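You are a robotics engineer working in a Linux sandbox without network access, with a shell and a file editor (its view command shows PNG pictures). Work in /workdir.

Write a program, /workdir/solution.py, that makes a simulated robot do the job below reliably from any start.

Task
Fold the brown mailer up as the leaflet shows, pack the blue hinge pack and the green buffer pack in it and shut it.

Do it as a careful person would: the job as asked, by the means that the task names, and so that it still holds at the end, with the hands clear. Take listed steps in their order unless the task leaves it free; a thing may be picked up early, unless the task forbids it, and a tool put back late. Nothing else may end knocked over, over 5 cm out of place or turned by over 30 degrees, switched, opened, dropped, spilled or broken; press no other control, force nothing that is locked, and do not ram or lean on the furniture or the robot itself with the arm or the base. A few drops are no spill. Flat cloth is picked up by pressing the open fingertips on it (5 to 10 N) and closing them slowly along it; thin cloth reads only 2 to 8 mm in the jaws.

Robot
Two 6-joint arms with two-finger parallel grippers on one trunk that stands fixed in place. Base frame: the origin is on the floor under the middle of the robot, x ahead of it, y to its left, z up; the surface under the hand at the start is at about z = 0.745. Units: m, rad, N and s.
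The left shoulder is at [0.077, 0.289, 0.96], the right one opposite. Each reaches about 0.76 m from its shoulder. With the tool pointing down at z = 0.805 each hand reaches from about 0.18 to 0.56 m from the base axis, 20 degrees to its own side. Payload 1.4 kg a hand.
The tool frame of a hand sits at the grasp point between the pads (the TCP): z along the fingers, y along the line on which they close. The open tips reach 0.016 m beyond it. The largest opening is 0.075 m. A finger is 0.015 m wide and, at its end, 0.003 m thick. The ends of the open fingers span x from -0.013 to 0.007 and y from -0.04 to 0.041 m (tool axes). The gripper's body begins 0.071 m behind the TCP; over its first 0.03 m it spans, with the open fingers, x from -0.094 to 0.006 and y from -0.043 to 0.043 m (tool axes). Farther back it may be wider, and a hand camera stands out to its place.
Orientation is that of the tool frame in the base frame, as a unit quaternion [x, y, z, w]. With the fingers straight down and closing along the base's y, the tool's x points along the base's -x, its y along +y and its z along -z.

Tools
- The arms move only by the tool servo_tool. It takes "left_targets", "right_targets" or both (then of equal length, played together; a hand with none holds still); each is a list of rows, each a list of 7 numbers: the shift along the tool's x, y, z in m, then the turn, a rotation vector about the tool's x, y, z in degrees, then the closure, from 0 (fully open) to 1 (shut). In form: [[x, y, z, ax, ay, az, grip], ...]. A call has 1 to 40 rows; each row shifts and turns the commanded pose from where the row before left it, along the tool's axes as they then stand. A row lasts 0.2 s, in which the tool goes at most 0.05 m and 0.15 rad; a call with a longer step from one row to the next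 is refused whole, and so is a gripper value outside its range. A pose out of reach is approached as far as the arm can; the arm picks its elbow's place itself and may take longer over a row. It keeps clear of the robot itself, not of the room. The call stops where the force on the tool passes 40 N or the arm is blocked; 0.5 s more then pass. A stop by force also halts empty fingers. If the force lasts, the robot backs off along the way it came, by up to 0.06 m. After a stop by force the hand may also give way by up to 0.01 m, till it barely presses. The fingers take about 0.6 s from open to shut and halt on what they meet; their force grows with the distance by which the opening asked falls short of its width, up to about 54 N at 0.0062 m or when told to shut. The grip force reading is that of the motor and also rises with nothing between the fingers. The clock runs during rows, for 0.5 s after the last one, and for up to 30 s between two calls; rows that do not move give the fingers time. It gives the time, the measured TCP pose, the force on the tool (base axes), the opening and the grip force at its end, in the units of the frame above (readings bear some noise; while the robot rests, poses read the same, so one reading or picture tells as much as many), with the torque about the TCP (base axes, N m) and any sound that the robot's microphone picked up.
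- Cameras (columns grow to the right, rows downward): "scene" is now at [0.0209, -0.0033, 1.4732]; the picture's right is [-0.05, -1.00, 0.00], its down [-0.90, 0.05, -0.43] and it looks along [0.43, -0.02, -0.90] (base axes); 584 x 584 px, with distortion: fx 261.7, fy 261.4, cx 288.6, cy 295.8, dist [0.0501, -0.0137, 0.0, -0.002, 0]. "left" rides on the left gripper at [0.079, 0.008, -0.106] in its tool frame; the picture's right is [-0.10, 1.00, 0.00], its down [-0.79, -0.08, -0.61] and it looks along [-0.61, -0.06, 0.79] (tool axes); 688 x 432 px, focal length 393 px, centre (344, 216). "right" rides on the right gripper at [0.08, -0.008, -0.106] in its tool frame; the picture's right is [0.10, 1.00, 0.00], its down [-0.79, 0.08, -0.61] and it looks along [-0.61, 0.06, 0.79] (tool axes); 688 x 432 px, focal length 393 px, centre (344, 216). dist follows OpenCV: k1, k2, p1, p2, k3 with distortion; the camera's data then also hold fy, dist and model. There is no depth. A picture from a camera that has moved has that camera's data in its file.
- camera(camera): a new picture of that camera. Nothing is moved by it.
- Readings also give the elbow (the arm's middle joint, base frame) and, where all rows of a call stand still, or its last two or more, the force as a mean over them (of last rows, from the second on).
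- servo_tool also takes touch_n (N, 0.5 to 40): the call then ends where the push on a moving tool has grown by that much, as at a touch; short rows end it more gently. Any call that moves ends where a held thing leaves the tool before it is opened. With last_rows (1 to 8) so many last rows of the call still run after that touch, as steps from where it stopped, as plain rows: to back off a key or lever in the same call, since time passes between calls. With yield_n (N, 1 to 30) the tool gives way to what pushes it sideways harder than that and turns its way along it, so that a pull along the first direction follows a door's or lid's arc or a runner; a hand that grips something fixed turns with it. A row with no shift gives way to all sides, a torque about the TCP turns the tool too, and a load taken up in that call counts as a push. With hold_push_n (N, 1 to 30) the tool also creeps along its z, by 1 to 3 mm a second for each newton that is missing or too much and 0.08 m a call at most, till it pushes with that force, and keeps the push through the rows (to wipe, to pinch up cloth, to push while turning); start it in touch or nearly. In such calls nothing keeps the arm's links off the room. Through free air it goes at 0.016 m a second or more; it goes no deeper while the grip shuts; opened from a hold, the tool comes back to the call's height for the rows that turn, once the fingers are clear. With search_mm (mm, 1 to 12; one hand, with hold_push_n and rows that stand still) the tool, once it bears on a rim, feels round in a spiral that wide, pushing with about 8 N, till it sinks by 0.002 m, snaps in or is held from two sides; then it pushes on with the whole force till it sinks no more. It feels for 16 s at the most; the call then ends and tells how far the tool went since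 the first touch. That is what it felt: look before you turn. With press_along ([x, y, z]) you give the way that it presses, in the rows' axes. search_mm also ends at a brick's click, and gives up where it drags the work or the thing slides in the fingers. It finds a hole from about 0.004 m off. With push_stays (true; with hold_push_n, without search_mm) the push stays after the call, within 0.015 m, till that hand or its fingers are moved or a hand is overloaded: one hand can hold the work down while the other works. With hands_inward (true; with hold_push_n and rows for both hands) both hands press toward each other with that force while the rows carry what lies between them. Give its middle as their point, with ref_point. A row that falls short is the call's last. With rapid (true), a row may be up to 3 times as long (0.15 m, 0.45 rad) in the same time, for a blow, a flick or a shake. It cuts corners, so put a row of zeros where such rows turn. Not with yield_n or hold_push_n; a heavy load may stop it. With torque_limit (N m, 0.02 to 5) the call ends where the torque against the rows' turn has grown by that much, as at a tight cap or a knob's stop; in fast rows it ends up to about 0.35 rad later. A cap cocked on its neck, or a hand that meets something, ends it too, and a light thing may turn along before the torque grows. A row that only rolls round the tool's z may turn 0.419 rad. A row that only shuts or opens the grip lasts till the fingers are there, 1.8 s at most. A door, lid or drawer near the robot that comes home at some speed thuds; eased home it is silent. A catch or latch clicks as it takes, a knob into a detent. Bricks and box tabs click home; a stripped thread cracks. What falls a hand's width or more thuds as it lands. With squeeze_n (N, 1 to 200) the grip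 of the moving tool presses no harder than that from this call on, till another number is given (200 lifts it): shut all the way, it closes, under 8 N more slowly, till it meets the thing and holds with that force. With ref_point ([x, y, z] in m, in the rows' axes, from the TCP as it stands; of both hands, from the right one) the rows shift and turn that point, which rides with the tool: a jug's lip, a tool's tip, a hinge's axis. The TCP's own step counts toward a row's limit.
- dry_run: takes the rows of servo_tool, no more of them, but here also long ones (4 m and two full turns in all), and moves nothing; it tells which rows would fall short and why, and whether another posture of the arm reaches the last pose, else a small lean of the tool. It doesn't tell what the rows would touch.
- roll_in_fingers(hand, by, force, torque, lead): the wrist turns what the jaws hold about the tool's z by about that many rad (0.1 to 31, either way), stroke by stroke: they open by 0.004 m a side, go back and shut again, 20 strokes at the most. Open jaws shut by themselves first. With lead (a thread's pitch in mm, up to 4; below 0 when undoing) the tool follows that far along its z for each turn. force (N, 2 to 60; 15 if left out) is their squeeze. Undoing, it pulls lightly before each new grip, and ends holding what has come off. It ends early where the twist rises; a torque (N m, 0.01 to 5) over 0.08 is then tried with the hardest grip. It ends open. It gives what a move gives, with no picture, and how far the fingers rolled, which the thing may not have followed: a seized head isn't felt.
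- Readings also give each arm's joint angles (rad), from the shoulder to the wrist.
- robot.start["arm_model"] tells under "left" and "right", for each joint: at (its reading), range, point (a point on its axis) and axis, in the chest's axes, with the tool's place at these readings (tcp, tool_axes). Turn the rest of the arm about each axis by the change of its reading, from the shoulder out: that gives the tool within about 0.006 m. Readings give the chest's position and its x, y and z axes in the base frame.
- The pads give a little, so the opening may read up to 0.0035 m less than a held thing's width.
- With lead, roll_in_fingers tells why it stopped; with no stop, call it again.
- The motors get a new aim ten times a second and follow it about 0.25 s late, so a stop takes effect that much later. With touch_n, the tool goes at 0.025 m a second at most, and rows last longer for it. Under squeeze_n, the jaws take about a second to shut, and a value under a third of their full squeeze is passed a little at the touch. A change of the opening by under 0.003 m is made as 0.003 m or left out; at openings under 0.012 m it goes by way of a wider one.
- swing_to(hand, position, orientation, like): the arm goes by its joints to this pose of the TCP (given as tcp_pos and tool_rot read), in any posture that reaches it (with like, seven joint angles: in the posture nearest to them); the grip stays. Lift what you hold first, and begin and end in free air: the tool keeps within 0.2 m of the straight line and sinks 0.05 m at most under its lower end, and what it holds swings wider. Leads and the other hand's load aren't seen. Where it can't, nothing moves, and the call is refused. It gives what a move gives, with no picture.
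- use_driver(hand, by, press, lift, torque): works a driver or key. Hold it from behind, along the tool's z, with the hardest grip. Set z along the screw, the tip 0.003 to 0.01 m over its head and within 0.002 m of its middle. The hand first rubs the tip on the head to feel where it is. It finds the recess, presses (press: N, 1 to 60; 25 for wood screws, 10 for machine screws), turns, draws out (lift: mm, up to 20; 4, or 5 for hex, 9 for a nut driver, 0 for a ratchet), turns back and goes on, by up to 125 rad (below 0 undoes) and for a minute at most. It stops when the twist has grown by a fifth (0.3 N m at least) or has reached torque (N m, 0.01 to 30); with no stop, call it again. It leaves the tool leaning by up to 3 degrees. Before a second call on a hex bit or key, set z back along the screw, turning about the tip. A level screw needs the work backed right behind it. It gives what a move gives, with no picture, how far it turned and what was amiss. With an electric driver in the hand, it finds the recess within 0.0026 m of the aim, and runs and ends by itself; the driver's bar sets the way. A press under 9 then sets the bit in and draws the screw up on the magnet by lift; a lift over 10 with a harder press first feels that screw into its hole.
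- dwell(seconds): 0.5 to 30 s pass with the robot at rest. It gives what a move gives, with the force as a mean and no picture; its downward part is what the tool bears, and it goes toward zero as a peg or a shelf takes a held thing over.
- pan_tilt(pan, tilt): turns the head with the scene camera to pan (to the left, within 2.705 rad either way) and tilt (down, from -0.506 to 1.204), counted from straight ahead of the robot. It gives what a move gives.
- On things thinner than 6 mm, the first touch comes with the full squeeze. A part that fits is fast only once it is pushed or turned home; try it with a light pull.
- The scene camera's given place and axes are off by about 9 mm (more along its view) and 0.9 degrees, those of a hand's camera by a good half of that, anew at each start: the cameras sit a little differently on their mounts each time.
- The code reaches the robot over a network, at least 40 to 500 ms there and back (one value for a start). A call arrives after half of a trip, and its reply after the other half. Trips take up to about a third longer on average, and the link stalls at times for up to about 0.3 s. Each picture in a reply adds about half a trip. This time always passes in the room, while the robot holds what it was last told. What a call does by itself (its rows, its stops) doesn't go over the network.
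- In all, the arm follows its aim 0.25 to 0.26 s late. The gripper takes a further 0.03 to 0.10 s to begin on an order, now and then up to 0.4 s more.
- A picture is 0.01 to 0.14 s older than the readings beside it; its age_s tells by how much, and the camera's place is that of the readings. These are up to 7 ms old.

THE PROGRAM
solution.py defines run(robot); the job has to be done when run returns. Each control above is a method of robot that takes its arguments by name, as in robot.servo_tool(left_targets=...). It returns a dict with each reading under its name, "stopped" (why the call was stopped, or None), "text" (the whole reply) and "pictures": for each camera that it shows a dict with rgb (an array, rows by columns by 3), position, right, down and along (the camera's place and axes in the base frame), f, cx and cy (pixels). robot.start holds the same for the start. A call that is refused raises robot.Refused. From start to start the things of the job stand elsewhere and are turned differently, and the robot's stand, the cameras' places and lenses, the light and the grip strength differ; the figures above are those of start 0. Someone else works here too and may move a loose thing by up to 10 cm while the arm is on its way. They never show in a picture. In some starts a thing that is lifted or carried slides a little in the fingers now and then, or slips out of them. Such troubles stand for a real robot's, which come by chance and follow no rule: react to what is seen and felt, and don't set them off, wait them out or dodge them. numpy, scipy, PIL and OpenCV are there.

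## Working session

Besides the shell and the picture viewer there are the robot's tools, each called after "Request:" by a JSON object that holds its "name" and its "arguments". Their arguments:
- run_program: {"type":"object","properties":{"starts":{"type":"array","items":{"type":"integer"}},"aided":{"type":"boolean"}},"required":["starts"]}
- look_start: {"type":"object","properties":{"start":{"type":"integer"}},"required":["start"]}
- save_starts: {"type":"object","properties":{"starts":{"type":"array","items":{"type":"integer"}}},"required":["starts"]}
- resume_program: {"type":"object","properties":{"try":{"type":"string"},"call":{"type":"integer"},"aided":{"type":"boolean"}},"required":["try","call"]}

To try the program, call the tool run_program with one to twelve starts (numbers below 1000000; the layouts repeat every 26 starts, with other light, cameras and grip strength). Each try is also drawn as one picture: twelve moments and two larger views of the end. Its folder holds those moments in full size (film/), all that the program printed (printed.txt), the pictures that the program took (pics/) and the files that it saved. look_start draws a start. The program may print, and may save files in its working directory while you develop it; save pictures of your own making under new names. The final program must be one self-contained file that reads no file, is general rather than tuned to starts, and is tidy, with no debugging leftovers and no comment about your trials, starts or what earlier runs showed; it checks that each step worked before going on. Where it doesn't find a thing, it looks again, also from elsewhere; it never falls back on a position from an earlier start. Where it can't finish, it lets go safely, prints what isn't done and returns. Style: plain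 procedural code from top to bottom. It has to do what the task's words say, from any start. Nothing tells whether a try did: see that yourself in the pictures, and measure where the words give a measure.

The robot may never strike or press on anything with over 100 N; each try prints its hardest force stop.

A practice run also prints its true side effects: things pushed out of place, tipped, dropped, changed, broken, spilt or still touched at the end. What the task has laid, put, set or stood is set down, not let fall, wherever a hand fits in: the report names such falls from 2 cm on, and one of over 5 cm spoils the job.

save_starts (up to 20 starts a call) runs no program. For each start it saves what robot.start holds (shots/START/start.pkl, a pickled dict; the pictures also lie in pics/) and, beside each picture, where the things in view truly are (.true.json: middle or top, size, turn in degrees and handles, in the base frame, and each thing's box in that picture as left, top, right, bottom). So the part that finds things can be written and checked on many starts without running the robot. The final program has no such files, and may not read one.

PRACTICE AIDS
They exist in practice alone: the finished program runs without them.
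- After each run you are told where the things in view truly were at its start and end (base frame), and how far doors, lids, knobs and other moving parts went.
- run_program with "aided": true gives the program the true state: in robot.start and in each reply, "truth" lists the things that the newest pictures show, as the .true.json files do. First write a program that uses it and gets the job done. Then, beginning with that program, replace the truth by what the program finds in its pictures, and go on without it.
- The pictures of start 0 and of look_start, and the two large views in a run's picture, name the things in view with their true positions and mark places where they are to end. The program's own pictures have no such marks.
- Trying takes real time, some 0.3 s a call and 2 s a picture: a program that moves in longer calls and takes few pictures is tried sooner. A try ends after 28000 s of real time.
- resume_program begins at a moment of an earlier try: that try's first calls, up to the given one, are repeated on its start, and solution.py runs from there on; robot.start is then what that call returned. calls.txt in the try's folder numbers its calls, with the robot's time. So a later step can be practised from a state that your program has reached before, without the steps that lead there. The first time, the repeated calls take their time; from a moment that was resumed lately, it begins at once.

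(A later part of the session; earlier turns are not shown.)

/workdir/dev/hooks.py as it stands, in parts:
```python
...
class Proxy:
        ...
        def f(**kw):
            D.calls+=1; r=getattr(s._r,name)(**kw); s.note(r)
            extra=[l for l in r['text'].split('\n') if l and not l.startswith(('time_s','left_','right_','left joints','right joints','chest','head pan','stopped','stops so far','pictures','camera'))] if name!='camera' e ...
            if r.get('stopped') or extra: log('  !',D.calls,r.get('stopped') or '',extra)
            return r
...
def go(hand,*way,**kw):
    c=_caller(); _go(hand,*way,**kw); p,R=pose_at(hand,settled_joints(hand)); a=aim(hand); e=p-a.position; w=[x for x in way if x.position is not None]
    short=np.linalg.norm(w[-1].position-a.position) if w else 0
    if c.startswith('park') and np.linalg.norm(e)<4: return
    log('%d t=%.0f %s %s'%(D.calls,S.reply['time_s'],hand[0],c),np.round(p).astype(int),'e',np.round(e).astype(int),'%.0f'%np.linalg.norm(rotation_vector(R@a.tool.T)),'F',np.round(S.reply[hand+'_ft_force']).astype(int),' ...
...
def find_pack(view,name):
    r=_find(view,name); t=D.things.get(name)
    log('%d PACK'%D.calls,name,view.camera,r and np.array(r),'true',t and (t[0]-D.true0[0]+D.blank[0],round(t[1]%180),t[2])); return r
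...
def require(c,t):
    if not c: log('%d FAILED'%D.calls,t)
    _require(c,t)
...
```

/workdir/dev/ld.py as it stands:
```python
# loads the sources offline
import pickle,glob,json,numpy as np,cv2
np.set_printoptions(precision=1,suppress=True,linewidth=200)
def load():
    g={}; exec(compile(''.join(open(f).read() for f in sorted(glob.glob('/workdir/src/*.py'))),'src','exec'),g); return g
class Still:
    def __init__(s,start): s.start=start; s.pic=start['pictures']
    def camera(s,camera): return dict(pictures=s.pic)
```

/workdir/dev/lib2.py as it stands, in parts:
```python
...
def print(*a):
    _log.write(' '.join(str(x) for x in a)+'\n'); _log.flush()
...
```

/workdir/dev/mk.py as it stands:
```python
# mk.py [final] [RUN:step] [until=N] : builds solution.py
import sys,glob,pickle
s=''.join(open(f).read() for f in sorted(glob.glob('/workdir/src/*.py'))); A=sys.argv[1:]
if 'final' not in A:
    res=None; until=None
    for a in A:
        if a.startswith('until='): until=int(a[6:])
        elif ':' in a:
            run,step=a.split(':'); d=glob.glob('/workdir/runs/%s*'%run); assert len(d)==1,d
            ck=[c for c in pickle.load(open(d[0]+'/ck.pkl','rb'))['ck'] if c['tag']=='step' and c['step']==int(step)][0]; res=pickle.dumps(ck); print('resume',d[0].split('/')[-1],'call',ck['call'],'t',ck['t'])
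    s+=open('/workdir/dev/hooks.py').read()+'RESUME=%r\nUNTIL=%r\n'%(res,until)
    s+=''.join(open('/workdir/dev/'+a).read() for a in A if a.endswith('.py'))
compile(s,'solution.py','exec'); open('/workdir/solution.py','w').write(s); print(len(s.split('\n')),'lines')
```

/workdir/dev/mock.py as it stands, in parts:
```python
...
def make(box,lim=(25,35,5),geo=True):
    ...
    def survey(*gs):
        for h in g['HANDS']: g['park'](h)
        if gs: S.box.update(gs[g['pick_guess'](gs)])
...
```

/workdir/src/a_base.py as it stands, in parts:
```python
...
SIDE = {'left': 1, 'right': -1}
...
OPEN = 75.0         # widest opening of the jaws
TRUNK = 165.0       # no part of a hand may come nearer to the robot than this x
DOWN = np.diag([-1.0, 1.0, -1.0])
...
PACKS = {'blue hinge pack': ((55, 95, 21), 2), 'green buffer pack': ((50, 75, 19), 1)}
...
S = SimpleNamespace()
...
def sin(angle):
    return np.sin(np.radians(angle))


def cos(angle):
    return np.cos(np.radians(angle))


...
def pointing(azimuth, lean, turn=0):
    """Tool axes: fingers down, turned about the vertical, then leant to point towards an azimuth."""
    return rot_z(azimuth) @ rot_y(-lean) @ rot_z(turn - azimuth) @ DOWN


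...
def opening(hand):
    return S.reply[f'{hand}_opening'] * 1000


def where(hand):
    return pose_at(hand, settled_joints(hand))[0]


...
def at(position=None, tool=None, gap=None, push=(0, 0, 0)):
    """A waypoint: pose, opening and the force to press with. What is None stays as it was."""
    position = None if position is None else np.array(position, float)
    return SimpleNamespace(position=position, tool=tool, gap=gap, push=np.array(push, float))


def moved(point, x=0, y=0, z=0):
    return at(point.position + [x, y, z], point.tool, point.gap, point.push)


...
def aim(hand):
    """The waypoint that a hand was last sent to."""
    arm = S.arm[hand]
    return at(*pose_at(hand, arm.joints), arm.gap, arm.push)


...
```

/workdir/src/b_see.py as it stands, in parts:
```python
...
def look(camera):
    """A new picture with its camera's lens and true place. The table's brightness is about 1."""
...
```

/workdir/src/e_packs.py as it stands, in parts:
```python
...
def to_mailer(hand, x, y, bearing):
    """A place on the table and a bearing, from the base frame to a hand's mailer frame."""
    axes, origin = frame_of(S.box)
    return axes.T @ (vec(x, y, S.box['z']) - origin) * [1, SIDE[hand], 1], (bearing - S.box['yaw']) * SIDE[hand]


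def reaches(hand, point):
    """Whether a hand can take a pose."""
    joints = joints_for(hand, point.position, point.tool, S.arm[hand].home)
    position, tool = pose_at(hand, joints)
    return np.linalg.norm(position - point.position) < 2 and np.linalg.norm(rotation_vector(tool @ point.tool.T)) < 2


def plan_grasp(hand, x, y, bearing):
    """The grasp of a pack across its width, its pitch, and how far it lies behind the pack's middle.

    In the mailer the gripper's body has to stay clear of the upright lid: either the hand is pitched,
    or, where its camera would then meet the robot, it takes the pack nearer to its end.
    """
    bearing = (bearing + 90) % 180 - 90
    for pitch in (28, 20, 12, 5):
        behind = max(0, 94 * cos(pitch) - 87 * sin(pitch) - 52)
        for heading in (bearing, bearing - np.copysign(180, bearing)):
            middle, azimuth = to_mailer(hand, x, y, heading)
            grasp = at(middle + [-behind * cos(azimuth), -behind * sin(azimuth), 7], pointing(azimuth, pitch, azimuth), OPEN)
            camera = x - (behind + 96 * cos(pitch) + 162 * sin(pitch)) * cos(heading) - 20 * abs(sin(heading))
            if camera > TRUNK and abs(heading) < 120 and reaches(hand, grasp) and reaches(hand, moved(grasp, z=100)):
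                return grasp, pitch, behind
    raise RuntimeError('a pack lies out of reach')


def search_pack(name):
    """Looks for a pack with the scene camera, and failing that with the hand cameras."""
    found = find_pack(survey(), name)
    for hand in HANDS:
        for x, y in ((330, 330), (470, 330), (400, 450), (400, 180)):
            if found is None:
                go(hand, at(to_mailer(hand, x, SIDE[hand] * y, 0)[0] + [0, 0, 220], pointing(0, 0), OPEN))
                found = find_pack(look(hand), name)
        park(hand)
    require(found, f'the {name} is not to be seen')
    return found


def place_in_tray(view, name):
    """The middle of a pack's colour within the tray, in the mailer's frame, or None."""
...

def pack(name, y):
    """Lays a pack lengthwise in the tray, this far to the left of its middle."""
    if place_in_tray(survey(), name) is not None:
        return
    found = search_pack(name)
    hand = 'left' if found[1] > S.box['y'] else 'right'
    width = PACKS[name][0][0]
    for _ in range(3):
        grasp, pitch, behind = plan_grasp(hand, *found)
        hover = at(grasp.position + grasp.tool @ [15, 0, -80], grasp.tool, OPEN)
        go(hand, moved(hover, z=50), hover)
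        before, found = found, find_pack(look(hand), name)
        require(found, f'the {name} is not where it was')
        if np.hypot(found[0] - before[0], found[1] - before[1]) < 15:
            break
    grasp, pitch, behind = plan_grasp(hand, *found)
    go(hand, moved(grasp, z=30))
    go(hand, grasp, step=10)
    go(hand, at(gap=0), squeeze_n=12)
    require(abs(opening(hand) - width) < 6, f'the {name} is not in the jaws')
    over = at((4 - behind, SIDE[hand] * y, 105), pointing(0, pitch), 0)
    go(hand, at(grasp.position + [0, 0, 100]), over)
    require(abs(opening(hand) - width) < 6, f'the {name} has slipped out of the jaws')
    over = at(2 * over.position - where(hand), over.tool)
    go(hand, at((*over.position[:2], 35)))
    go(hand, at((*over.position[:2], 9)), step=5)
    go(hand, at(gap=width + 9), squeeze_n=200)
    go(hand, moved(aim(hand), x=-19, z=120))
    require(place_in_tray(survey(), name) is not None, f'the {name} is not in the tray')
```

```bash
cd /workdir; python3 - <<'E'
s=open('src/e_packs.py').read()
old=s[s.index("    for _ in range(3):\n        grasp, pitch"):s.index("    go(hand, grasp, step=10)")]
new='''    for _ in range(3):
        azimuth = plan_grasp(hand, *found)[1]
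        middle = to_mailer(hand, *found)[0]
        hover = at(middle + [-30 * cos(azimuth), -30 * sin(azimuth), 85], pointing(0, 0, azimuth), OPEN)
        go(hand, moved(hover, z=50), hover)
        before, found = found, find_pack(look(hand), name)
        require(found, f'the {name} is not where it was')
        if np.hypot(found[0] - before[0], found[1] - before[1]) < 15:
            break
    grasp, _, pitch, behind = plan_grasp(hand, *found)
    go(hand, moved(grasp, z=70), moved(grasp, z=30))
'''
s=s.replace(old,new).replace("return grasp, pitch, behind","return grasp, azimuth, pitch, behind").replace("its width, its pitch, and how far","its width, its azimuth and pitch, and how far")
open('src/e_packs.py','w').write(s)
E
cat > dev/t4.py <<'E'
import sys; sys.path.insert(0,'/workdir/dev')
from mock import *
for n in range(26):
    T={t['name']:t for t in json.load(open('/workdir/shots/%d/pics/000_scene.true.json'%n))['things']}
    g=make((420,0)); S=g['S']
    for name,step,*a in g['STEPS'][8:10]:
        if a[0] not in T: continue
        t=T[a[0]]; f=(t['centre'][0]*1e3,t['centre'][1]*1e3,t['yaw']+90); c=[0]; S.robot.width=g['PACKS'][a[0]][0][0]; g['look']=lambda c:None
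        g['place_in_tray']=lambda v,n:(c.__setitem__(0,c[0]+1),None if c[0]==1 else 1)[1]; g['find_pack']=lambda v,n:f
        try: r=g['plan_grasp']('left' if f[1]>0 else 'right',*f)[1:]; step(*a)
        except RuntimeError as e: r=e
        print(n,np.array(f).round(),r if isinstance(r,Exception) else np.array(r).round())
E
python3 dev/t4.py 2>&1 | sed 's/(420, 0) pack//' | awk '/plate/{printf "   %s\n",$0;next}{printf "%s ; ",$0}' | cut -c1-260
```

```text
0 [340. 326. 213.] [33. 28.  0.] ; 0 [ 307. -350.  -13.] a pack lies out of reach ; 1 [486. 331. 103.] [-77.  28.   0.] ; 1 [ 475. -371.   16.] [-16.  28.   0.] ; 2 [440. 312. 173.] [-7. 28.  0.] ; 2 [ 389. -379.   11.] [-11.  28.   0.] ; 3 [428. 361. -15.] [-
    19 right [-144.  277.    7.] plate 9 hands 553 table 89 ik 0 0
    22 right [-30.  38. 105.] plate 16 hands 311 table 109 ik 0 0
4 [ 310. -275.    3.] [-3.  5. 34.] ; 5 [351. 436. 107.] [-73.  28.   0.] ; 5 [ 305. -242.   11.] a pack lies out of reach ; 6 [377. 276. -29.] [-29.  28.   0.] ; 6 [ 406. -422.    8.] [-8. 28.  0.] ; 7 [427. 366. -89.] [-89.  28.   0.] ; 7 [ 433. -329.  -31.]
    18 right [-82. 230.   7.] plate 24 hands 509 table 64 ik 0 0
    19 right [-82. 230.   7.] plate 24 hands 510 table 64 ik 0 0
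    22 right [  4.  38. 105.] plate 24 hands 302 table 84 ik 0 0
12 [ 338. -230.   -5.] [ 5. 28.  0.] ; 13 [457. 447.  -3.] [-3. 28.  0.] ; 13 [ 494. -211.    6.] [-6. 28.  0.] ; 14 [380. 464.  -9.] [-9. 28.  0.] ; 14 [ 441. -230.   10.] [-10.  28.   0.] ; 15 [433. 336. 161.] [-19.  28.   0.] ; 15 [ 415. -382.   -4.] [ 4. 2
    18 left [-89. 387.   7.] plate 23 hands 581 table 64 ik 0 0
    19 left [-89. 387.   7.] plate 23 hands 590 table 64 ik 0 0
    22 left [  4.  36. 105.] plate 23 hands 300 table 84 ik 0 0
19 [331. 387. 181.] [ 1. 28.  0.] ; 19 [ 360. -304.    1.] [-1. 28.  0.] ; 20 [471. 326. -20.] [-20.  28.   0.] ; 20 [ 493. -383.    3.] [-3. 28.  0.] ; 21 [369. 388. 135.] [-45.  28.   0.] ; 21 [ 391. -333.   24.] [-24.  28.   0.] ; 22 [362. 272.  76.] [76. 2
```

```bash
cd /workdir; python3 - <<'E'
s=open('src/e_packs.py').read()
old=s[s.index("def plan_grasp"):s.index("def search_pack")]
new='''def plan_grasp(hand, place, pitch):
    """A pitched grasp across a pack's width that keeps the hand's camera off the robot, or None."""
    x, y, bearing = place
    bearing = (bearing + 90) % 180 - 90
    for heading in (bearing, bearing - np.copysign(180, bearing)):
        middle, azimuth = to_mailer(hand, x, y, heading)
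        grasp = at(middle + [0, 0, 7], pointing(azimuth, pitch, azimuth), OPEN)
        camera = x - (96 * cos(pitch) + 162 * sin(pitch)) * cos(heading) - 20 * abs(sin(heading))
        if camera > TRUNK and abs(heading) < 120 and reaches(hand, grasp) and reaches(hand, moved(grasp, z=100)):
            return grasp
    return None


'''
s=s.replace(old,new)
s=s[:s.index("def pack(")]+'''def look_closely(hand, name, place):
    """A pack's place as the hand's camera sees it from just above; the pack may have been moved."""
    for _ in range(3):
        upright = plan_grasp(hand, place, 0)
        require(upright, f'the {name} lies out of reach')
        hover = at(upright.position + upright.tool @ [30, 0, -78], upright.tool, OPEN)
        go(hand, moved(hover, z=50), hover)
        before, place = place, find_pack(look(hand), name)
        require(place, f'the {name} is not where it was')
        if np.hypot(place[0] - before[0], place[1] - before[1]) < 15:
            break
    return place


def require_held(hand, name):
    require(abs(opening(hand) - PACKS[name][0][0]) < 6, f'the {name} is not in the jaws')


def take_pack(hand, name, grasp):
    require(grasp, f'the {name} lies out of reach')
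    go(hand, moved(grasp, z=70), moved(grasp, z=30))
    go(hand, grasp, step=10)
    go(hand, at(gap=0), squeeze_n=12)
    require_held(hand, name)


def pack(name, y):
    """Lays a pack lengthwise in the tray, this far to the left of its middle.

    The hand is pitched so that it clears the upright lid. A pack that cannot be taken so is first slid to a better place.
    """
    if place_in_tray(survey(), name) is not None:
        return
    place = search_pack(name)
    hand = 'left' if place[1] > S.box['y'] else 'right'
    place = look_closely(hand, name, place)
    if plan_grasp(hand, place, 28) is None:
        take_pack(hand, name, plan_grasp(hand, place, 0))
        place = (400, SIDE[hand] * np.clip(abs(place[1]), 280, 380), 0)
        go(hand, at(to_mailer(hand, *place)[0] + [0, 0, 7], pointing(0, 0)), step=12)
        go(hand, at(gap=OPEN), squeeze_n=200)
        go(hand, moved(aim(hand), z=80))
        place = look_closely(hand, name, place)
    take_pack(hand, name, plan_grasp(hand, place, 28))
    over = at((4, SIDE[hand] * y, 105), pointing(0, 28))
    go(hand, moved(aim(hand), z=100), over)
    require_held(hand, name)
    spot = 2 * over.position[:2] - where(hand)[:2]
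    go(hand, at((*spot, 35)))
    go(hand, at((*spot, 9)), step=5)
    go(hand, at(gap=opening(hand) + 10), squeeze_n=200)
    go(hand, moved(aim(hand), x=-19, z=120))
    require(place_in_tray(survey(), name) is not None, f'the {name} is not in the tray')
'''
open('src/e_packs.py','w').write(s)
E
sed -i 's/^TRUNK = 165.0 /TRUNK = 180.0 /' src/a_base.py
sed -i "s/g\['find_pack'\]=lambda v,n:f$/g['find_pack']=lambda v,n:(f if c.append(0) or len(c)<4 else (400,np.sign(f[1])*np.clip(abs(f[1]),280,380),0))/; s/try: r=.*/try: r=[g['plan_grasp']('left' if f[1]>0 else 'right',f,28) is None]; step(*a)/; s/^        print(n,np.*/        if r!=[False]: print(n,np.array(f).round(),r)/" dev/t4.py; python3 dev/t4.py; python3 dev/mk.py
```

```text
0 [ 307. -350.  -13.] [True]
4 [ 310. -275.    3.] [True]
5 [ 305. -242.   11.] [True]
12 [307. 475. 142.] [True]
12 [ 338. -230.   -5.] [True]
19 [331. 387. 181.] [True]
1525 lines
```

Request:
{"name": "run_program", "arguments": {"starts": [2,7], "aided": true}}

```text
start 2: the program ran to its end; ended at 1192 s after 489 calls; force stops 0; side effects: none; picture: runs/054_start2/film.png
truly, at the start (base frame, m): brown mailer middle [0.375, -0.025, 0.746], turned -90.0 degrees; blue hinge pack middle [0.44, 0.312, 0.755], turned 83.0 degrees; brown mailer inside top [0.379, -0.025, 0.748], turned -90.0 degrees; green buffer pack middle [0.389, -0.379, 0.754], turned -79.0 degrees; brown mailer left front ear middle [0.276, 0.11, 0.746], turned to -0.0 degrees (shut 90.0, open 0.0); brown mailer right front ear middle [0.276, -0.16, 0.746], turned to -0.0 degrees (shut 90.0, open 0.0); brown mailer front wall middle [0.275, -0.025, 0.746], turned to 0.0 degrees (shut 90.0, open 0.0); brown mailer left outer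 wall middle [0.375, 0.117, 0.746], turned to 0.0 degrees (shut 90.0, open 0.0); brown mailer right outer wall middle [0.375, -0.167, 0.746], turned to 0.0 degrees (shut 90.0, open 0.0); brown mailer right wall top middle [0.375, -0.205, 0.746], turned to 0.0 degrees (shut 90.0, open 0.0); brown mailer left wall top middle [0.375, 0.155, 0.746], turned to 0.0 degrees (shut 90.0, open 0.0); brown mailer right inner wall middle [0.375, -0.242, 0.746], turned to 0.0 degrees (shut 90.0, open 0.0); brown mailer left inner wall middle [0.375, 0.192, 0.746], turned to 0.0 degrees (shut 90.0, open 0.0); brown mailer right back ear middle [0.474, -0.16, 0.746], turned to 0.0 degrees (shut 90.0, open 0.0); brown mailer left back ear middle [0.474, 0.11, 0.746], turned to 0.0 degrees (shut 90.0, open 0.0); brown mailer back wall middle [0.476, -0.025, 0.746], turned to -0.0 degrees (shut 90.0, open 0.0)
truly, at the end (base frame, m): blue hinge pack middle [0.42, 0.027, 0.758], turned 88.0 degrees; brown mailer right wall top middle [0.41, -0.112, 0.815], turned to 88.6 degrees (shut 90.0, open 0.0); brown mailer left wall top middle [0.418, 0.099, 0.814], turned to 93.1 degrees (shut 90.0, open 0.0); brown mailer right outer wall middle [0.409, -0.115, 0.781], turned to 89.6 degrees (shut 90.0, open 0.0); brown mailer left outer wall middle [0.419, 0.102, 0.781], turned to 89.6 degrees (shut 90.0, open 0.0); brown mailer right inner wall middle [0.41, -0.108, 0.781], turned to 90.8 degrees (shut 90.0, open 0.0); brown mailer left inner wall middle [0.418, 0.095, 0.781], turned to 86.3 degrees (shut 90.0, open 0.0); brown mailer right lid wing middle [0.41, -0.104, 0.787], turned to 89.1 degrees (shut 90.0, open 0.0); brown mailer left lid wing middle [0.418, 0.089, 0.787], turned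 to 92.6 degrees (shut 90.0, open 0.0); brown mailer front wall middle [0.347, -0.004, 0.78], turned to 89.4 degrees (shut 90.0, open 0.0); brown mailer lid middle [0.414, -0.006, 0.812], turned to 91.1 degrees (shut 90.0, open 0.0)
truly, parts that move: brown mailer left front ear turns from 90 (shut) to 0 (open) degrees: -0 at the start, -2.6 to 122.9 on the way, 89.6 at the end; brown mailer right front ear turns from 90 (shut) to 0 (open) degrees: -0 at the start, -2.6 to 155.5 on the way, 89.6 at the end; brown mailer front wall turns from 90 (shut) to 0 (open) degrees: 0 at the start, 0 to 136.4 on the way, 89.4 at the end; brown mailer left outer wall turns from 90 (shut) to 0 (open) degrees: 0 at the start, -0.1 to 95.4 on the way, 89.6 at the end; brown mailer right outer wall turns from 90 (shut) to 0 (open) degrees: 0 at the start, 0 to 90.4 on the way, 89.6 at the end; brown mailer right wall top turns from 90 (shut) to 0 (open) degrees: 0 at the start, 0 to 96.9 on the way, 88.6 at the end; brown mailer left wall top turns from 90 (shut) to 0 (open) degrees: 0 at the start, -0.3 to 94.5 on the way, 93.1 at the end; brown mailer right inner wall turns from 90 (shut) to 0 (open) degrees: 0 at the start, 0 to 111.2 on the way, 90.8 at the end
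Not done, because the lid has not stayed shut: shutting the lid

start 7: the program ran to its end; ended at 1331 s after 550 calls; force stops 0; side effects: none; picture: runs/054_start7/film.png
truly, at the start (base frame, m): brown mailer middle [0.425, 0.025, 0.746], turned -90.0 degrees; blue hinge pack middle [0.427, 0.366, 0.755], turned -179.0 degrees; brown mailer inside top [0.429, 0.025, 0.748], turned -90.0 degrees; green buffer pack middle [0.433, -0.329, 0.754], turned -121.0 degrees; brown mailer left front ear middle [0.326, 0.16, 0.746], turned to -0.0 degrees (shut 90.0, open 0.0); brown mailer front wall middle [0.325, 0.025, 0.746], turned to 0.0 degrees (shut 90.0, open 0.0); brown mailer left outer wall middle [0.425, 0.167, 0.746], turned to 0.0 degrees (shut 90.0, open 0.0); brown mailer left wall top middle [0.425, 0.205, 0.746], turned to 0.0 degrees (shut 90.0, open 0.0); brown mailer right front ear middle [0.326, -0.11, 0.746], turned to -0.0 degrees (shut 90.0, open 0.0); brown mailer left inner wall middle [0.425, 0.242, 0.746], turned to 0.0 degrees (shut 90.0, open 0.0); brown mailer right wall top middle [0.425, -0.155, 0.746], turned to 0.0 degrees (shut 90.0, open 0.0); brown mailer right outer wall middle [0.425, -0.117, 0.746], turned to 0.0 degrees (shut 90.0, open 0.0); brown mailer right inner wall middle [0.425, -0.192, 0.746], turned to 0.0 degrees (shut 90.0, open 0.0); brown mailer left back ear middle [0.524, 0.16, 0.746], turned to 0.0 degrees (shut 90.0, open 0.0); brown mailer back wall middle [0.526, 0.025, 0.746], turned to -0.0 degrees (shut 90.0, open 0.0); brown mailer right back ear middle [0.524, -0.11, 0.746], turned to 0.0 degrees (shut 90.0, open 0.0)
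truly, at the end (base frame, m): brown mailer middle [0.427, -0.004, 0.746], turned -91.0 degrees; blue hinge pack middle [0.433, 0.031, 0.758], turned -91.0 degrees; brown mailer inside top [0.431, -0.004, 0.748], turned -91.0 degrees; brown mailer right wall top middle [0.426, -0.109, 0.815], turned to 86.9 degrees (shut 90.0, open 0.0); brown mailer right front ear middle [0.389, -0.109, 0.78], turned to 89.6 degrees (shut 90.0, open 0.0); brown mailer left wall top middle [0.428, 0.101, 0.814], turned to 91.8 degrees (shut 90.0, open 0.0); brown mailer right outer wall middle [0.425, -0.113, 0.781], turned to 89.6 degrees (shut 90.0, open 0.0); brown mailer left outer wall middle [0.429, 0.104, 0.781], turned to 89.6 degrees (shut 90.0, open 0.0); brown mailer right inner wall middle [0.426, -0.106, 0.781], turned to 92.4 degrees (shut 90.0, open 0.0); brown mailer right lid wing middle [0.426, -0.101, 0.787], turned to 91.6 degrees (shut 90.0, open 0.0); brown mailer left inner wall middle [0.428, 0.097, 0.781], turned to 87.6 degrees (shut 90.0, open 0.0); brown mailer left lid wing middle [0.429, 0.092, 0.787], turned to 91.0 degrees (shut 90.0, open 0.0); brown mailer right back ear middle [0.461, -0.11, 0.779], turned to 89.6 degrees (shut 90.0, open 0.0); brown mailer front wall middle [0.36, -0.003, 0.78], turned to 89.3 degrees (shut 90.0, open 0.0); brown mailer tuck flap middle [0.363, -0.003, 0.779], turned to 88.6 degrees (shut 90.0, open 0.0); brown mailer lid middle [0.427, -0.004, 0.812], turned to 91.0 degrees (shut 90.0, open 0.0)
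truly, parts that move: brown mailer left front ear turns from 90 (shut) to 0 (open) degrees: -0 at the start, -2.7 to 151.8 on the way, 89.6 at the end; brown mailer front wall turns from 90 (shut) to 0 (open) degrees: 0 at the start, 0 to 136.6 on the way, 89.3 at the end; brown mailer left outer wall turns from 90 (shut) to 0 (open) degrees: 0 at the start, 0 to 90.4 on the way, 89.6 at the end; brown mailer left wall top turns from 90 (shut) to 0 (open) degrees: 0 at the start, 0 to 97.2 on the way, 91.8 at the end; brown mailer right front ear turns from 90 (shut) to 0 (open) degrees: -0 at the start, -2.7 to 118.9 on the way, 89.6 at the end; brown mailer left inner wall turns from 90 (shut) to 0 (open) degrees: 0 at the start, 0 to 107 on the way, 87.6 at the end; brown mailer right wall top turns from 90 (shut) to 0 (open) degrees: 0 at the start, -0.2 to 89.7 on the way, 86.9 at the end; brown mailer right outer wall turns from 90 (shut) to 0 (open) degrees: 0 at the start, -0.1 to 95.1 on the way, 89.6 at the end
Not done, because the lid has not stayed shut: shutting the lid
```

```bash
cd /workdir; grep -E "^== |FAILED|POOR|ADJUST|PACK|PLACED|  ! " runs/054_start2/log.txt | cut -c1-260; echo; tail -50 runs/054_start2/log.txt | cut -c1-220 | head -34
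```

```text
== STEP 0 calibrate call 0 t=0
ADJUST 20 misfit 1.05 {'x': np.float64(384.2), 'y': np.float64(-22.1), 'z': np.float64(744.7), 'yaw': np.float64(0.8)} (array([375., -25., 746.]), 0.0, 0) ('left', array([-0.8,  0.2, -0.4,  0.1,  0.9,  4.1,  0. , -0.2, -0.3, -0.7,  0.1,  0. ,  1.5, -2.3, -2.1,
== STEP 1 raise_end_walls call 47 t=80
== STEP 2 crease_front_wall call 91 t=212
== STEP 3 fold_ears left call 106 t=255
== STEP 4 fold_ears right call 127 t=308
== STEP 5 fold_side_wall first call 148 t=360
  ! 187  ['heard: click, click']
== STEP 6 fold_side_wall second call 218 t=518
  ! 266  ['heard: click, click']
== STEP 7 centre_mailer call 285 t=684
== STEP 8 pack blue hinge pack 36 call 298 t=702
304 PACK blue hinge pack scene [445.4 321.8 172.3] true (array([448.2, 322.9, 753.7]), 172, 0)
308 PACK blue hinge pack left [441.5 325.6 172. ] true (array([448.2, 322.9, 753.7]), 172, 0)
   PLACED [ 6.  34.4 12. ] 180.18897111500047 0
== STEP 9 pack green buffer pack -38 call 319 t=732
325 PACK green buffer pack scene [ 403.6 -375.     9.6] true (array([ 398.2, -376.1,  752.7]), 11, 0)
329 PACK green buffer pack right [ 401.6 -378.3   11.8] true (array([ 398.2, -376.1,  752.7]), 11, 0)
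   PLACED [  7.4 -38.6  11. ] 0.1696543087903833 0
== STEP 10 fold_tuck left call 340 t=762
== STEP 11 fold_wing left call 358 t=811
== STEP 12 fold_wing right call 382 t=878
== STEP 13 shut_lid right call 406 t=943
431 FAILED the lid has not stayed shut
457 FAILED the lid has not stayed shut
483 FAILED the lid has not stayed shut
== END t=1192 box [1 0 0] 1 B=91 F=89 Lid=91 Tuck=88 lI=86 lO=90 lT=93 lW=93 lbe=90 lfe=90 rI=91 rO=90 rT=89 rW=89 rbe=90 rfe=90

431 FAILED the lid has not stayed shut
432 t=1041 l let_go:3 [-143  397  182] e [-1 -1 -1] 0 F [1 1 0] op 75  | box [0 0 0] -0 
433 t=1042 l let_go:4 [-143  397  182] e [-1 -1 -1] 0 F [1 1 0] op 75  | box [0 0 0] -0 
434 t=1043 r let_go:3 [-131  409  187] e [-2  4  1] 1 F [1 0 0] op 74  | box [0 0 0] -0 
435 t=1044 r let_go:4 [-131  409  187] e [-2  4  1] 1 F [ 0 -1 -1] op 74  | box [0 0 0] -0 
437 t=1045 r park:5 [-128  403  187] e [-1  4  2] 1 F [ 0 -1  0] op 74  | box [0 0 0] -0 
440 SURVEY shut_lid:2 at 424 -3 -1.1 moved -0 0 q=0.90 miss=0 extra=3 F=80 B=92 Lid=45 Tuck=43 lW=89 rW=80 
      TRUE box [0 0 0] -0 B=91 F=89 Lid=91 Tuck=88 lI=86 lO=90 lT=93 lW=93 lbe=90 lfe=90 rI=91 rO=90 rT=89 rW=89 rbe=90 rfe=90
441 t=1051 l steady:3 [-32 104  82] e [-2 -1 -3] 1 F [0 1 1] op 0  | box [0 0 0] -0 
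442 t=1054 l steady:4 [-39 108  64] e [-9  2 -8] 2 F [-2  1 23] op 0  | box [0 0 0] -0 
443 t=1059 r shut_lid:12 [ 14  24 220] e [-1  2  1] 0 F [-3 -4 -2] op 58  | box [0 0 0] -0 
444 t=1062 r shut_lid:13 [-39  24 142] e [0 2 2] 0 F [1 0 0] op 58  | box [0 0 0] -0 
445 t=1065 r shut_lid:14 [-12  22 125] e [15  0  8] 4 F [1 1 0] op 37  | box [0 0 0] -0 
446 t=1067 r shut_lid:15 [-28  23  99] e [10  1  6] 2 F [0 0 1] op 40  | box [0 0 0] -0 
447 t=1070 r shut_lid:16 [-60  24  80] e [-4  2 -8] 1 F [-2 -3  0] op 58  | box [0 0 0] -0 
448 t=1072 r shut_lid:17 [-60  24  68] e [-1  2 -2] 0 F [-2 -1 12] op 58  | box [0 0 0] -0 
449   wait 25 | box [0 0 0] -0 
450 t=1100 r shut_lid:19 [-56  24  89] e [1 2 1] 1 F [0 0 0] op 58  | box [0 0 0] -0 
451 t=1101 r lift_off:3 [-54  28 180] e [2 3 1] 1 F [-2 -1 -1] op 58  | box [0 0 0] -0 
452 t=1106 r park:5 [-129  404  187] e [-2  4  1] 1 F [-1  1 -1] op 73  | box [0 0 0] -0 
453 t=1108 l lift_off:3 [-40 154 125] e [-1 -2  1] 0 F [-1  0 -2] op 0  | box [0 0 0] -0 
457 SURVEY shut_lid:22 at 424 -3 -1.6 moved -0 -0 q=0.92 miss=0 extra=2 F=80 B=93 Lid=44 Tuck=43 lW=89 rW=80 
      TRUE box [0 0 0] 0 B=91 F=89 Lid=91 Tuck=88 lI=86 lO=90 lT=93 lW=93 lbe=90 lfe=90 rI=91 rO=90 rT=89 rW=89 rbe=90 rfe=90
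457 FAILED the lid has not stayed shut
458 t=1114 l let_go:3 [-145  397  183] e [ 0 -1 -1] 0 F [0 1 1] op 75  | box [0 0 0] 0 
459 t=1115 l let_go:4 [-145  397  183] e [ 0 -1 -1] 0 F [0 1 1] op 75  | box [0 0 0] 0 
460 t=1116 r let_go:3 [-125  407  189] e [-1  3  2] 1 F [1 0 0] op 73  | box [0 0 0] 0 
461 t=1117 r let_go:4 [-125  407  189] e [-1  3  2] 1 F [0 1 1] op 73  | box [0 0 0] 0 
466 SURVEY shut_lid:2 at 424 -4 -1.6 moved 0 -0 q=0.92 miss=0 extra=2 F=80 B=93 Lid=44 Tuck=42 lW=89 rW=79 
      TRUE box [0 1 0] 0 B=91 F=89 Lid=91 Tuck=88 lI=86 lO=90 lT=93 lW=93 lbe=90 lfe=90 rI=91 rO=90 rT=89 rW=89 rbe=90 rfe=90
467 t=1124 l steady:3 [-33 104  82] e [-3 -1 -3] 1 F [0 1 1] op 0  | box [0 1 0] 0 
468 t=1127 l steady:4 [-40 107  65] e [-10   1  -7] 2 F [ 1  1 23] op 0  | box [0 1 0] 0 
469 t=1132 r shut_lid:12 [ 14  24 222] e [-2  2  3] 0 F [-2 -3 -1] op 57  | box [0 1 0] 0 
470 t=1135 r shut_lid:13 [-39  24 143] e [0 2 3] 0 F [1 2 0] op 57  | box [0 1 0] 0 
```

View /workdir/runs/054_start2/film.png

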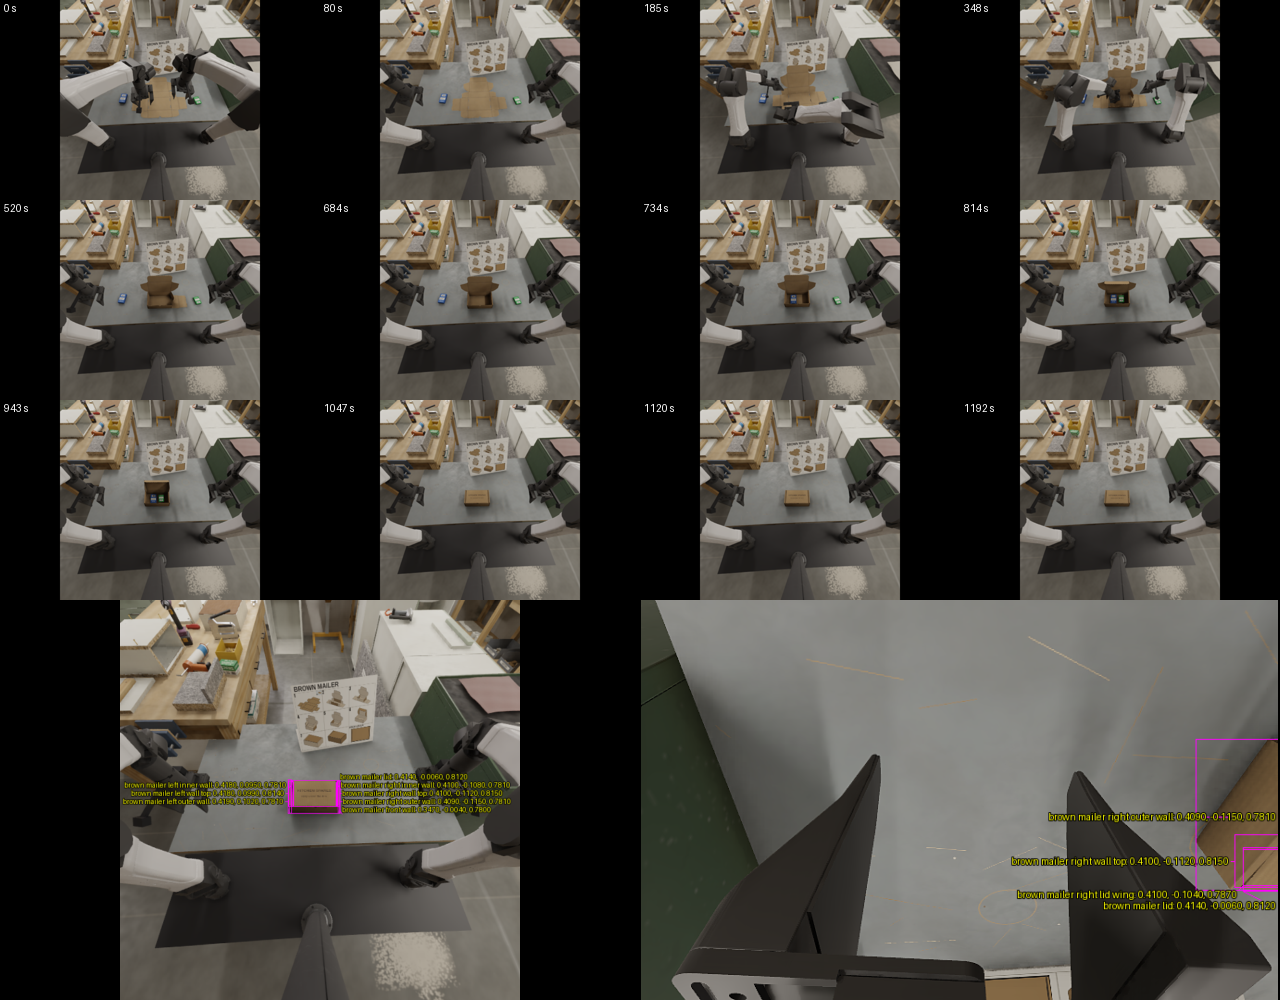

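```bash
cd /workdir; for s in 2 7; do echo "--- $s"; grep -E -A1 "SURVEY" runs/054_start$s/log.txt | grep -v "^--" | sed 's/      TRUE//' | paste - - | sed 's/SURVEY //; s/ moved/ mv/' | awk '!seen[$2$4$5$6]++' | cut -c1-250 | head -24; done; grep -E "FAILED|POOR|  ! |PLACED|PACK" runs/054_start7/log.txt | cut -c1-200
```

```text
--- 2
50 raise_end_walls:3 at 384 -22 0.7 mv -0 0 q=0.96 miss=14 extra=0  	 box [0 0 0] 0 
70 raise_end_walls:6 at 321 -23 1.0 mv 1 0 q=0.77 miss=109 extra=1 lbe=32 	 box [0 1 1] -0 lbe=35
91 raise_end_walls:10 at 411 -28 0.5 mv 3 -2 q=0.87 miss=1 extra=2 F=47 B=77 Lid=1 lbe=7 	 box [0 0 0] 0 B=78 F=49 lbe=7 rbe=-1 rfe=1
94 crease_front_wall:9 at 411 -28 0.4 mv 1 0 q=0.85 miss=0 extra=1 F=46 B=77 Lid=1 lbe=7 	 box [-1  0  0] 0 B=78 F=49 lbe=7 rbe=-1 rfe=1
106 crease_front_wall:17 at 411 -28 0.6 mv -1 -0 q=0.90 miss=0 extra=0 F=79 B=77 Lid=1 lbe=6 	 box [1 0 0] 0 B=78 F=81 lbe=7 lfe=-1 rbe=-1 rfe=-1
109 fold_ears:1 at 411 -28 0.5 mv 0 0 q=0.90 miss=0 extra=0 F=79 B=77 Lid=1 lbe=6 	 box [0 0 0] 0 B=78 F=81 lbe=7 lfe=-1 rbe=-1 rfe=-1
127 fold_ears:8 at 411 -28 0.7 mv 0 -0 q=0.88 miss=0 extra=0 F=79 B=74 Lid=1 lfe=70 lbe=71 	 box [ 0 -1  0] 0 B=74 F=76 lbe=74 lfe=69 rbe=-1 rfe=-1
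130 fold_ears:1 at 411 -28 0.6 mv 0 0 q=0.90 miss=0 extra=0 F=79 B=74 Lid=1 lfe=70 lbe=71 	 box [ 0 -1  0] 0 B=74 F=76 lbe=74 lfe=69 rbe=-1 rfe=-1
148 fold_ears:8 at 411 -28 0.5 mv -0 0 q=0.90 miss=0 extra=0 F=79 B=74 Lid=1 lfe=70 lbe=71 rfe=70 rbe=71 	 box [0 0 0] 0 B=74 F=77 lbe=74 lfe=69 rbe=73 rfe=70
151 survey_side:3 at 411 -28 0.5 mv 0 0 q=0.91 miss=0 extra=0 F=79 B=74 Lid=1 lfe=70 lbe=72 lO=-1 lT=1 lI=1 rfe=70 rbe=71 	 box [0 0 0] 0 B=74 F=77 lbe=74 lfe=69 rbe=73 rfe=70
211 survey_side:3 at 402 -25 -0.1 mv -9 3 q=0.96 miss=3 extra=0 F=87 B=88 Lid=-0 rfe=70 rbe=65 	 box [ 0 -1  0] -0 B=88 F=88 lI=99 lO=90 lT=80 lbe=90 lfe=90 rbe=68 rfe=63
218 survey_side:3 at 403 -25 -0.3 mv 1 0 q=0.96 miss=2 extra=0 F=86 B=88 Lid=-1 rfe=70 rbe=63 	 box [ 0 -1  0] 0 B=88 F=88 lI=90 lO=90 lT=90 lbe=90 lfe=90 rbe=68 rfe=63
221 survey_side:3 at 403 -25 -0.5 mv -0 0 q=0.96 miss=4 extra=0 F=85 B=88 Lid=-1 rfe=70 rbe=62 rO=1 rT=1 rI=1 	 box [ 0 -1  0] 0 B=88 F=88 lI=90 lO=90 lT=90 lbe=90 lfe=90 rbe=68 rfe=63
278 survey_side:3 at 402 -26 -0.4 mv -1 -1 q=0.90 miss=0 extra=0 F=84 B=89 Lid=-0 	 box [0 0 0] 0 B=89 F=89 lI=90 lO=90 lT=89 lbe=90 lfe=90 rI=98 rO=90 rT=81 rbe=90 rfe=90
288 centre_mailer:3 at 402 -26 -0.3 mv 0 -0 q=0.91 miss=0 extra=0 F=81 B=89 Lid=-0 	 box [0 0 0] 0 B=89 F=89 lI=90 lO=90 lT=89 lbe=90 lfe=90 rI=91 rO=90 rT=89 rbe=90 rfe=90
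298 centre_mailer:8 at 418 -2 -0.4 mv -2 -2 q=0.87 miss=0 extra=3 F=81 B=90 Lid=-0 	 box [0 0 0] 0 B=89 F=89 lI=91 lO=90 lT=88 lbe=90 lfe=90 rI=91 rO=90 rT=89 rbe=90 rfe=90
301 pack:5 at 418 -2 -0.4 mv 0 0 q=0.89 miss=0 extra=2 F=80 B=90 Lid=-0 	 box [0 0 0] 0 B=89 F=89 lI=91 lO=90 lT=88 lbe=90 lfe=90 rI=91 rO=90 rT=89 rbe=90 rfe=90
304 search_pack:2 at 418 -2 -0.3 mv -0 -0 q=0.88 miss=0 extra=3 F=80 B=90 Lid=-0 	 box [0 0 0] 0 B=89 F=89 lI=91 lO=90 lT=88 lbe=90 lfe=90 rI=91 rO=90 rT=89 rbe=90 rfe=90
319 pack:26 at 418 -2 -0.4 mv -0 -0 q=0.88 miss=529 extra=3 F=80 B=89 Lid=-0 	 box [0 0 0] 0 B=89 F=89 lI=91 lO=90 lT=88 lbe=90 lfe=90 rI=91 rO=90 rT=89 rbe=90 rfe=90
325 search_pack:2 at 418 -2 -0.4 mv -0 -0 q=0.89 miss=528 extra=3 F=80 B=90 Lid=-1 	 box [0 0 0] 0 B=89 F=89 lI=91 lO=90 lT=88 lbe=90 lfe=90 rI=91 rO=90 rT=89 rbe=90 rfe=90
343 fold_tuck:1 at 418 -2 -0.4 mv 0 -0 q=0.88 miss=904 extra=2 F=80 B=90 Lid=-0 	 box [0 0 0] 0 B=89 F=89 lI=91 lO=90 lT=88 lbe=90 lfe=90 rI=91 rO=90 rT=89 rbe=90 rfe=90
358 fold_tuck:13 at 421 -2 -1.6 mv 2 0 q=0.90 miss=907 extra=0 F=80 B=91 Lid=2 Tuck=50 	 box [ 1 -1  0] 0 B=91 F=89 Lid=1 Tuck=57 lI=91 lO=90 lT=88 lbe=90 lfe=90 rI=91 rO=90 rT=89 rbe=90 rfe=90
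361 fold_wing:3 at 421 -3 -1.5 mv -0 -0 q=0.91 miss=911 extra=0 F=80 B=91 Lid=2 Tuck=47 	 box [1 0 0] 0 B=91 F=89 Lid=1 Tuck=57 lI=91 lO=90 lT=88 lbe=90 lfe=90 rI=91 rO=90 rT=89 rbe=90 rfe=90
382 fold_wing:22 at 421 -3 -2.1 mv 1 -1 q=0.89 miss=906 extra=1 F=80 B=89 Lid=1 Tuck=47 lW=90 	 box [1 0 0] -0 B=90 F=90 Tuck=53 lI=91 lO=90 lT=88 lW=93 lbe=90 lfe=90 rI=91 rO=90 rT=89 rbe=90 rfe=90
--- 7
50 raise_end_walls:3 at 421 26 0.1 mv 0 0 q=0.96 miss=8 extra=0  	 box [0 0 0] 0 
120 raise_end_walls:6 at 322 24 -0.3 mv 2 -2 q=0.67 miss=2 extra=4 rbe=31 	 box [0 1 0] 0 rbe=32
141 raise_end_walls:10 at 412 35 -0.8 mv 3 5 q=0.90 miss=2 extra=5 F=47 B=76 Lid=1 rbe=4 	 box [0 0 0] -0 B=77 F=49 lbe=-1 lfe=1 rbe=4 rfe=1
144 crease_front_wall:9 at 412 35 -0.8 mv 0 -0 q=0.90 miss=1 extra=2 F=47 B=76 Lid=2 rbe=4 	 box [-1  0  0] -0 B=77 F=49 lbe=-1 lfe=1 rbe=4 rfe=1
156 crease_front_wall:17 at 413 33 -1.1 mv 2 -1 q=0.93 miss=1 extra=0 F=79 B=76 Lid=1 rbe=4 	 box [0 0 1] 0 B=77 F=81 lbe=-1 lfe=-1 rbe=4 rfe=-1
159 fold_ears:1 at 413 33 -1.1 mv 0 0 q=0.93 miss=1 extra=0 F=79 B=76 Lid=1 rbe=4 	 box [0 0 1] 0 B=77 F=81 lbe=-1 lfe=-1 rbe=4 rfe=-1
177 fold_ears:8 at 414 32 -1.0 mv 0 -1 q=0.83 miss=0 extra=0 F=79 B=74 Lid=1 lfe=70 lbe=71 rbe=4 	 box [-1  1  0] 0 B=74 F=76 lbe=74 lfe=69 rbe=4 rfe=-1
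180 fold_ears:1 at 414 33 -1.0 mv 0 0 q=0.83 miss=0 extra=0 F=79 B=74 Lid=1 lfe=70 lbe=72 rbe=4 	 box [-1  0  0] 0 B=74 F=76 lbe=74 lfe=69 rbe=4 rfe=-1
198 fold_ears:8 at 414 33 -1.1 mv -0 0 q=0.90 miss=0 extra=0 F=79 B=74 Lid=1 lfe=70 lbe=71 rfe=70 rbe=70 	 box [-1  0  0] 0 B=74 F=76 lbe=74 lfe=69 rbe=72 rfe=67
201 survey_side:3 at 414 32 -1.0 mv 0 -0 q=0.89 miss=0 extra=0 F=79 B=74 Lid=1 lfe=70 lbe=71 rfe=70 rbe=70 rO=-1 rT=1 rI=1 	 box [-1  0  0] 0 B=74 F=76 lbe=74 lfe=69 rbe=72 rfe=67
263 survey_side:3 at 393 27 -0.3 mv -21 -5 q=0.94 miss=0 extra=0 F=88 B=87 Lid=-0 lfe=70 lbe=63 	 box [-1  2  0] -1 B=88 F=88 Lid=-1 lbe=65 lfe=60 rI=101 rO=90 rT=78 rW=-1 rbe=90 rfe=90
273 survey_side:3 at 393 27 -0.2 mv -0 -0 q=0.95 miss=0 extra=0 F=87 B=88 Lid=-1 lfe=70 lbe=59 lO=1 lT=1 lI=1 	 box [-1  2  0] -1 B=88 F=88 Lid=-1 lbe=65 lfe=60 rI=91 rO=90 rT=89 rW=-1 rbe=90 rfe=90
329 survey_side:3 at 389 26 1.0 mv -4 -1 q=0.93 miss=1 extra=0 F=85 B=89 Lid=-1 	 box [-1  0  0] 0 B=89 F=89 lI=98 lO=90 lT=81 lbe=90 lfe=90 rI=91 rO=90 rT=88 rW=-1 rbe=90 rfe=90
339 centre_mailer:3 at 389 26 0.9 mv -0 0 q=0.93 miss=3 extra=2 F=83 B=89 Lid=-1 	 box [-1  0  0] 0 B=89 F=89 lI=89 lO=90 lT=91 lbe=90 lfe=90 rI=91 rO=90 rT=88 rW=-1 rbe=90 rfe=90
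349 centre_mailer:8 at 420 -1 0.7 mv -0 -1 q=0.94 miss=0 extra=0 F=83 B=90 Lid=-1 	 box [-1  0  0] -1 B=89 F=89 lI=89 lO=90 lT=91 lbe=90 lfe=90 rI=92 rO=90 rT=87 rW=-1 rbe=90 rfe=90
352 pack:5 at 420 -1 0.7 mv 0 0 q=0.94 miss=0 extra=0 F=83 B=90 Lid=-1 	 box [-1  0  0] -1 B=89 F=89 lI=89 lO=90 lT=91 lbe=90 lfe=90 rI=92 rO=90 rT=87 rW=-1 rbe=90 rfe=90
355 search_pack:2 at 420 -1 0.7 mv 0 -0 q=0.94 miss=0 extra=0 F=83 B=90 Lid=-1 	 box [-1  0  0] -1 B=89 F=89 lI=89 lO=90 lT=91 lbe=90 lfe=90 rI=92 rO=90 rT=87 rW=-1 rbe=90 rfe=90
370 pack:26 at 420 -1 0.7 mv -0 0 q=0.94 miss=492 extra=0 F=83 B=90 Lid=-1 	 box [-1  0  0] -1 B=89 F=89 lI=89 lO=90 lT=91 lbe=90 lfe=90 rI=92 rO=90 rT=87 rW=-1 rbe=90 rfe=90
404 fold_tuck:1 at 420 -1 0.7 mv 0 0 q=0.93 miss=831 extra=0 F=84 B=90 Lid=-1 	 box [-1  0  0] -1 B=89 F=89 lI=89 lO=90 lT=91 lbe=90 lfe=90 rI=92 rO=90 rT=87 rW=-1 rbe=90 rfe=90
419 fold_tuck:13 at 421 -2 0.2 mv 1 -1 q=0.93 miss=848 extra=0 F=83 B=91 Lid=2 Tuck=55 	 box [-1  1  0] -0 B=91 F=89 Lid=1 Tuck=58 lI=89 lO=90 lT=91 lbe=90 lfe=90 rI=92 rO=90 rT=87 rW=-1 rbe=90 rfe=90
422 fold_wing:3 at 421 -2 0.2 mv 0 0 q=0.94 miss=845 extra=0 F=83 B=90 Lid=3 Tuck=55 	 box [-1  1  0] -0 B=91 F=89 Lid=1 Tuck=58 lI=89 lO=90 lT=91 lbe=90 lfe=90 rI=92 rO=90 rT=87 rW=-1 rbe=90 rfe=90
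443 fold_wing:22 at 423 -3 -1.0 mv 2 -1 q=0.93 miss=827 extra=0 F=82 B=89 Lid=3 Tuck=56 lW=89 	 box [-1  0  0] 0 B=90 F=90 Tuck=55 lI=89 lO=90 lT=91 lW=91 lbe=90 lfe=90 rI=92 rO=90 rT=87 rW=-1 rbe=90 rfe=90
446 fold_wing:3 at 423 -3 -1.0 mv 0 0 q=0.94 miss=831 extra=0 F=82 B=89 Lid=3 Tuck=57 lW=89 	 box [-1  0  0] 0 B=90 F=90 Tuck=55 lI=89 lO=90 lT=91 lW=91 lbe=90 lfe=90 rI=92 rO=90 rT=87 rW=-1 rbe=90 rfe=90
467 fold_wing:22 at 425 -2 -0.6 mv 1 1 q=0.91 miss=858 extra=0 F=82 B=89 Lid=2 Tuck=52 lW=89 rW=88 	 box [-1  0  0] 1 B=90 F=90 Lid=-1 Tuck=53 lI=89 lO=90 lT=91 lW=91 lbe=90 lfe=90 rI=92 rO=90 rT=87 rW=92 rbe=90 rfe=90
  ! 231 stopped in row 12 (right hand): the held thing left the tool; the commanded pose is now the measured one []
  ! 239  ['heard: click, click']
  ! 317  ['heard: click, click']
355 PACK blue hinge pack scene [425.4 360.8  95.3] true (array([425.1, 363. , 753.6]), 94, 0)
359 PACK blue hinge pack left [423.9 365.4  94.1] true (array([425.1, 363. , 753.6]), 94, 0)
   PLACED [ 5.6 37.1 12. ] -0.5646307600195454 0
376 PACK green buffer pack scene None true (array([ 429.1, -328. ,  752.6]), 149, 0)
378 PACK green buffer pack left None true (array([ 429.1, -328. ,  752.6]), 149, 0)
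380 PACK green buffer pack left None true (array([ 429.1, -328. ,  752.6]), 149, 0)
382 PACK green buffer pack left None true (array([ 429.1, -328. ,  752.6]), 149, 0)
384 PACK green buffer pack left None true (array([ 429.1, -328. ,  752.6]), 149, 0)
387 PACK green buffer pack right [ 430.2 -335.8  148.3] true (array([ 429.1, -328. ,  752.6]), 149, 0)
390 PACK green buffer pack right [ 429.2 -333.7  148.5] true (array([ 429.1, -328. ,  752.6]), 149, 0)
   PLACED [  5.9 -40.   11. ] 0.4163980472298291 0
492 FAILED the lid has not stayed shut
518 FAILED the lid has not stayed shut
544 FAILED the lid has not stayed shut
```

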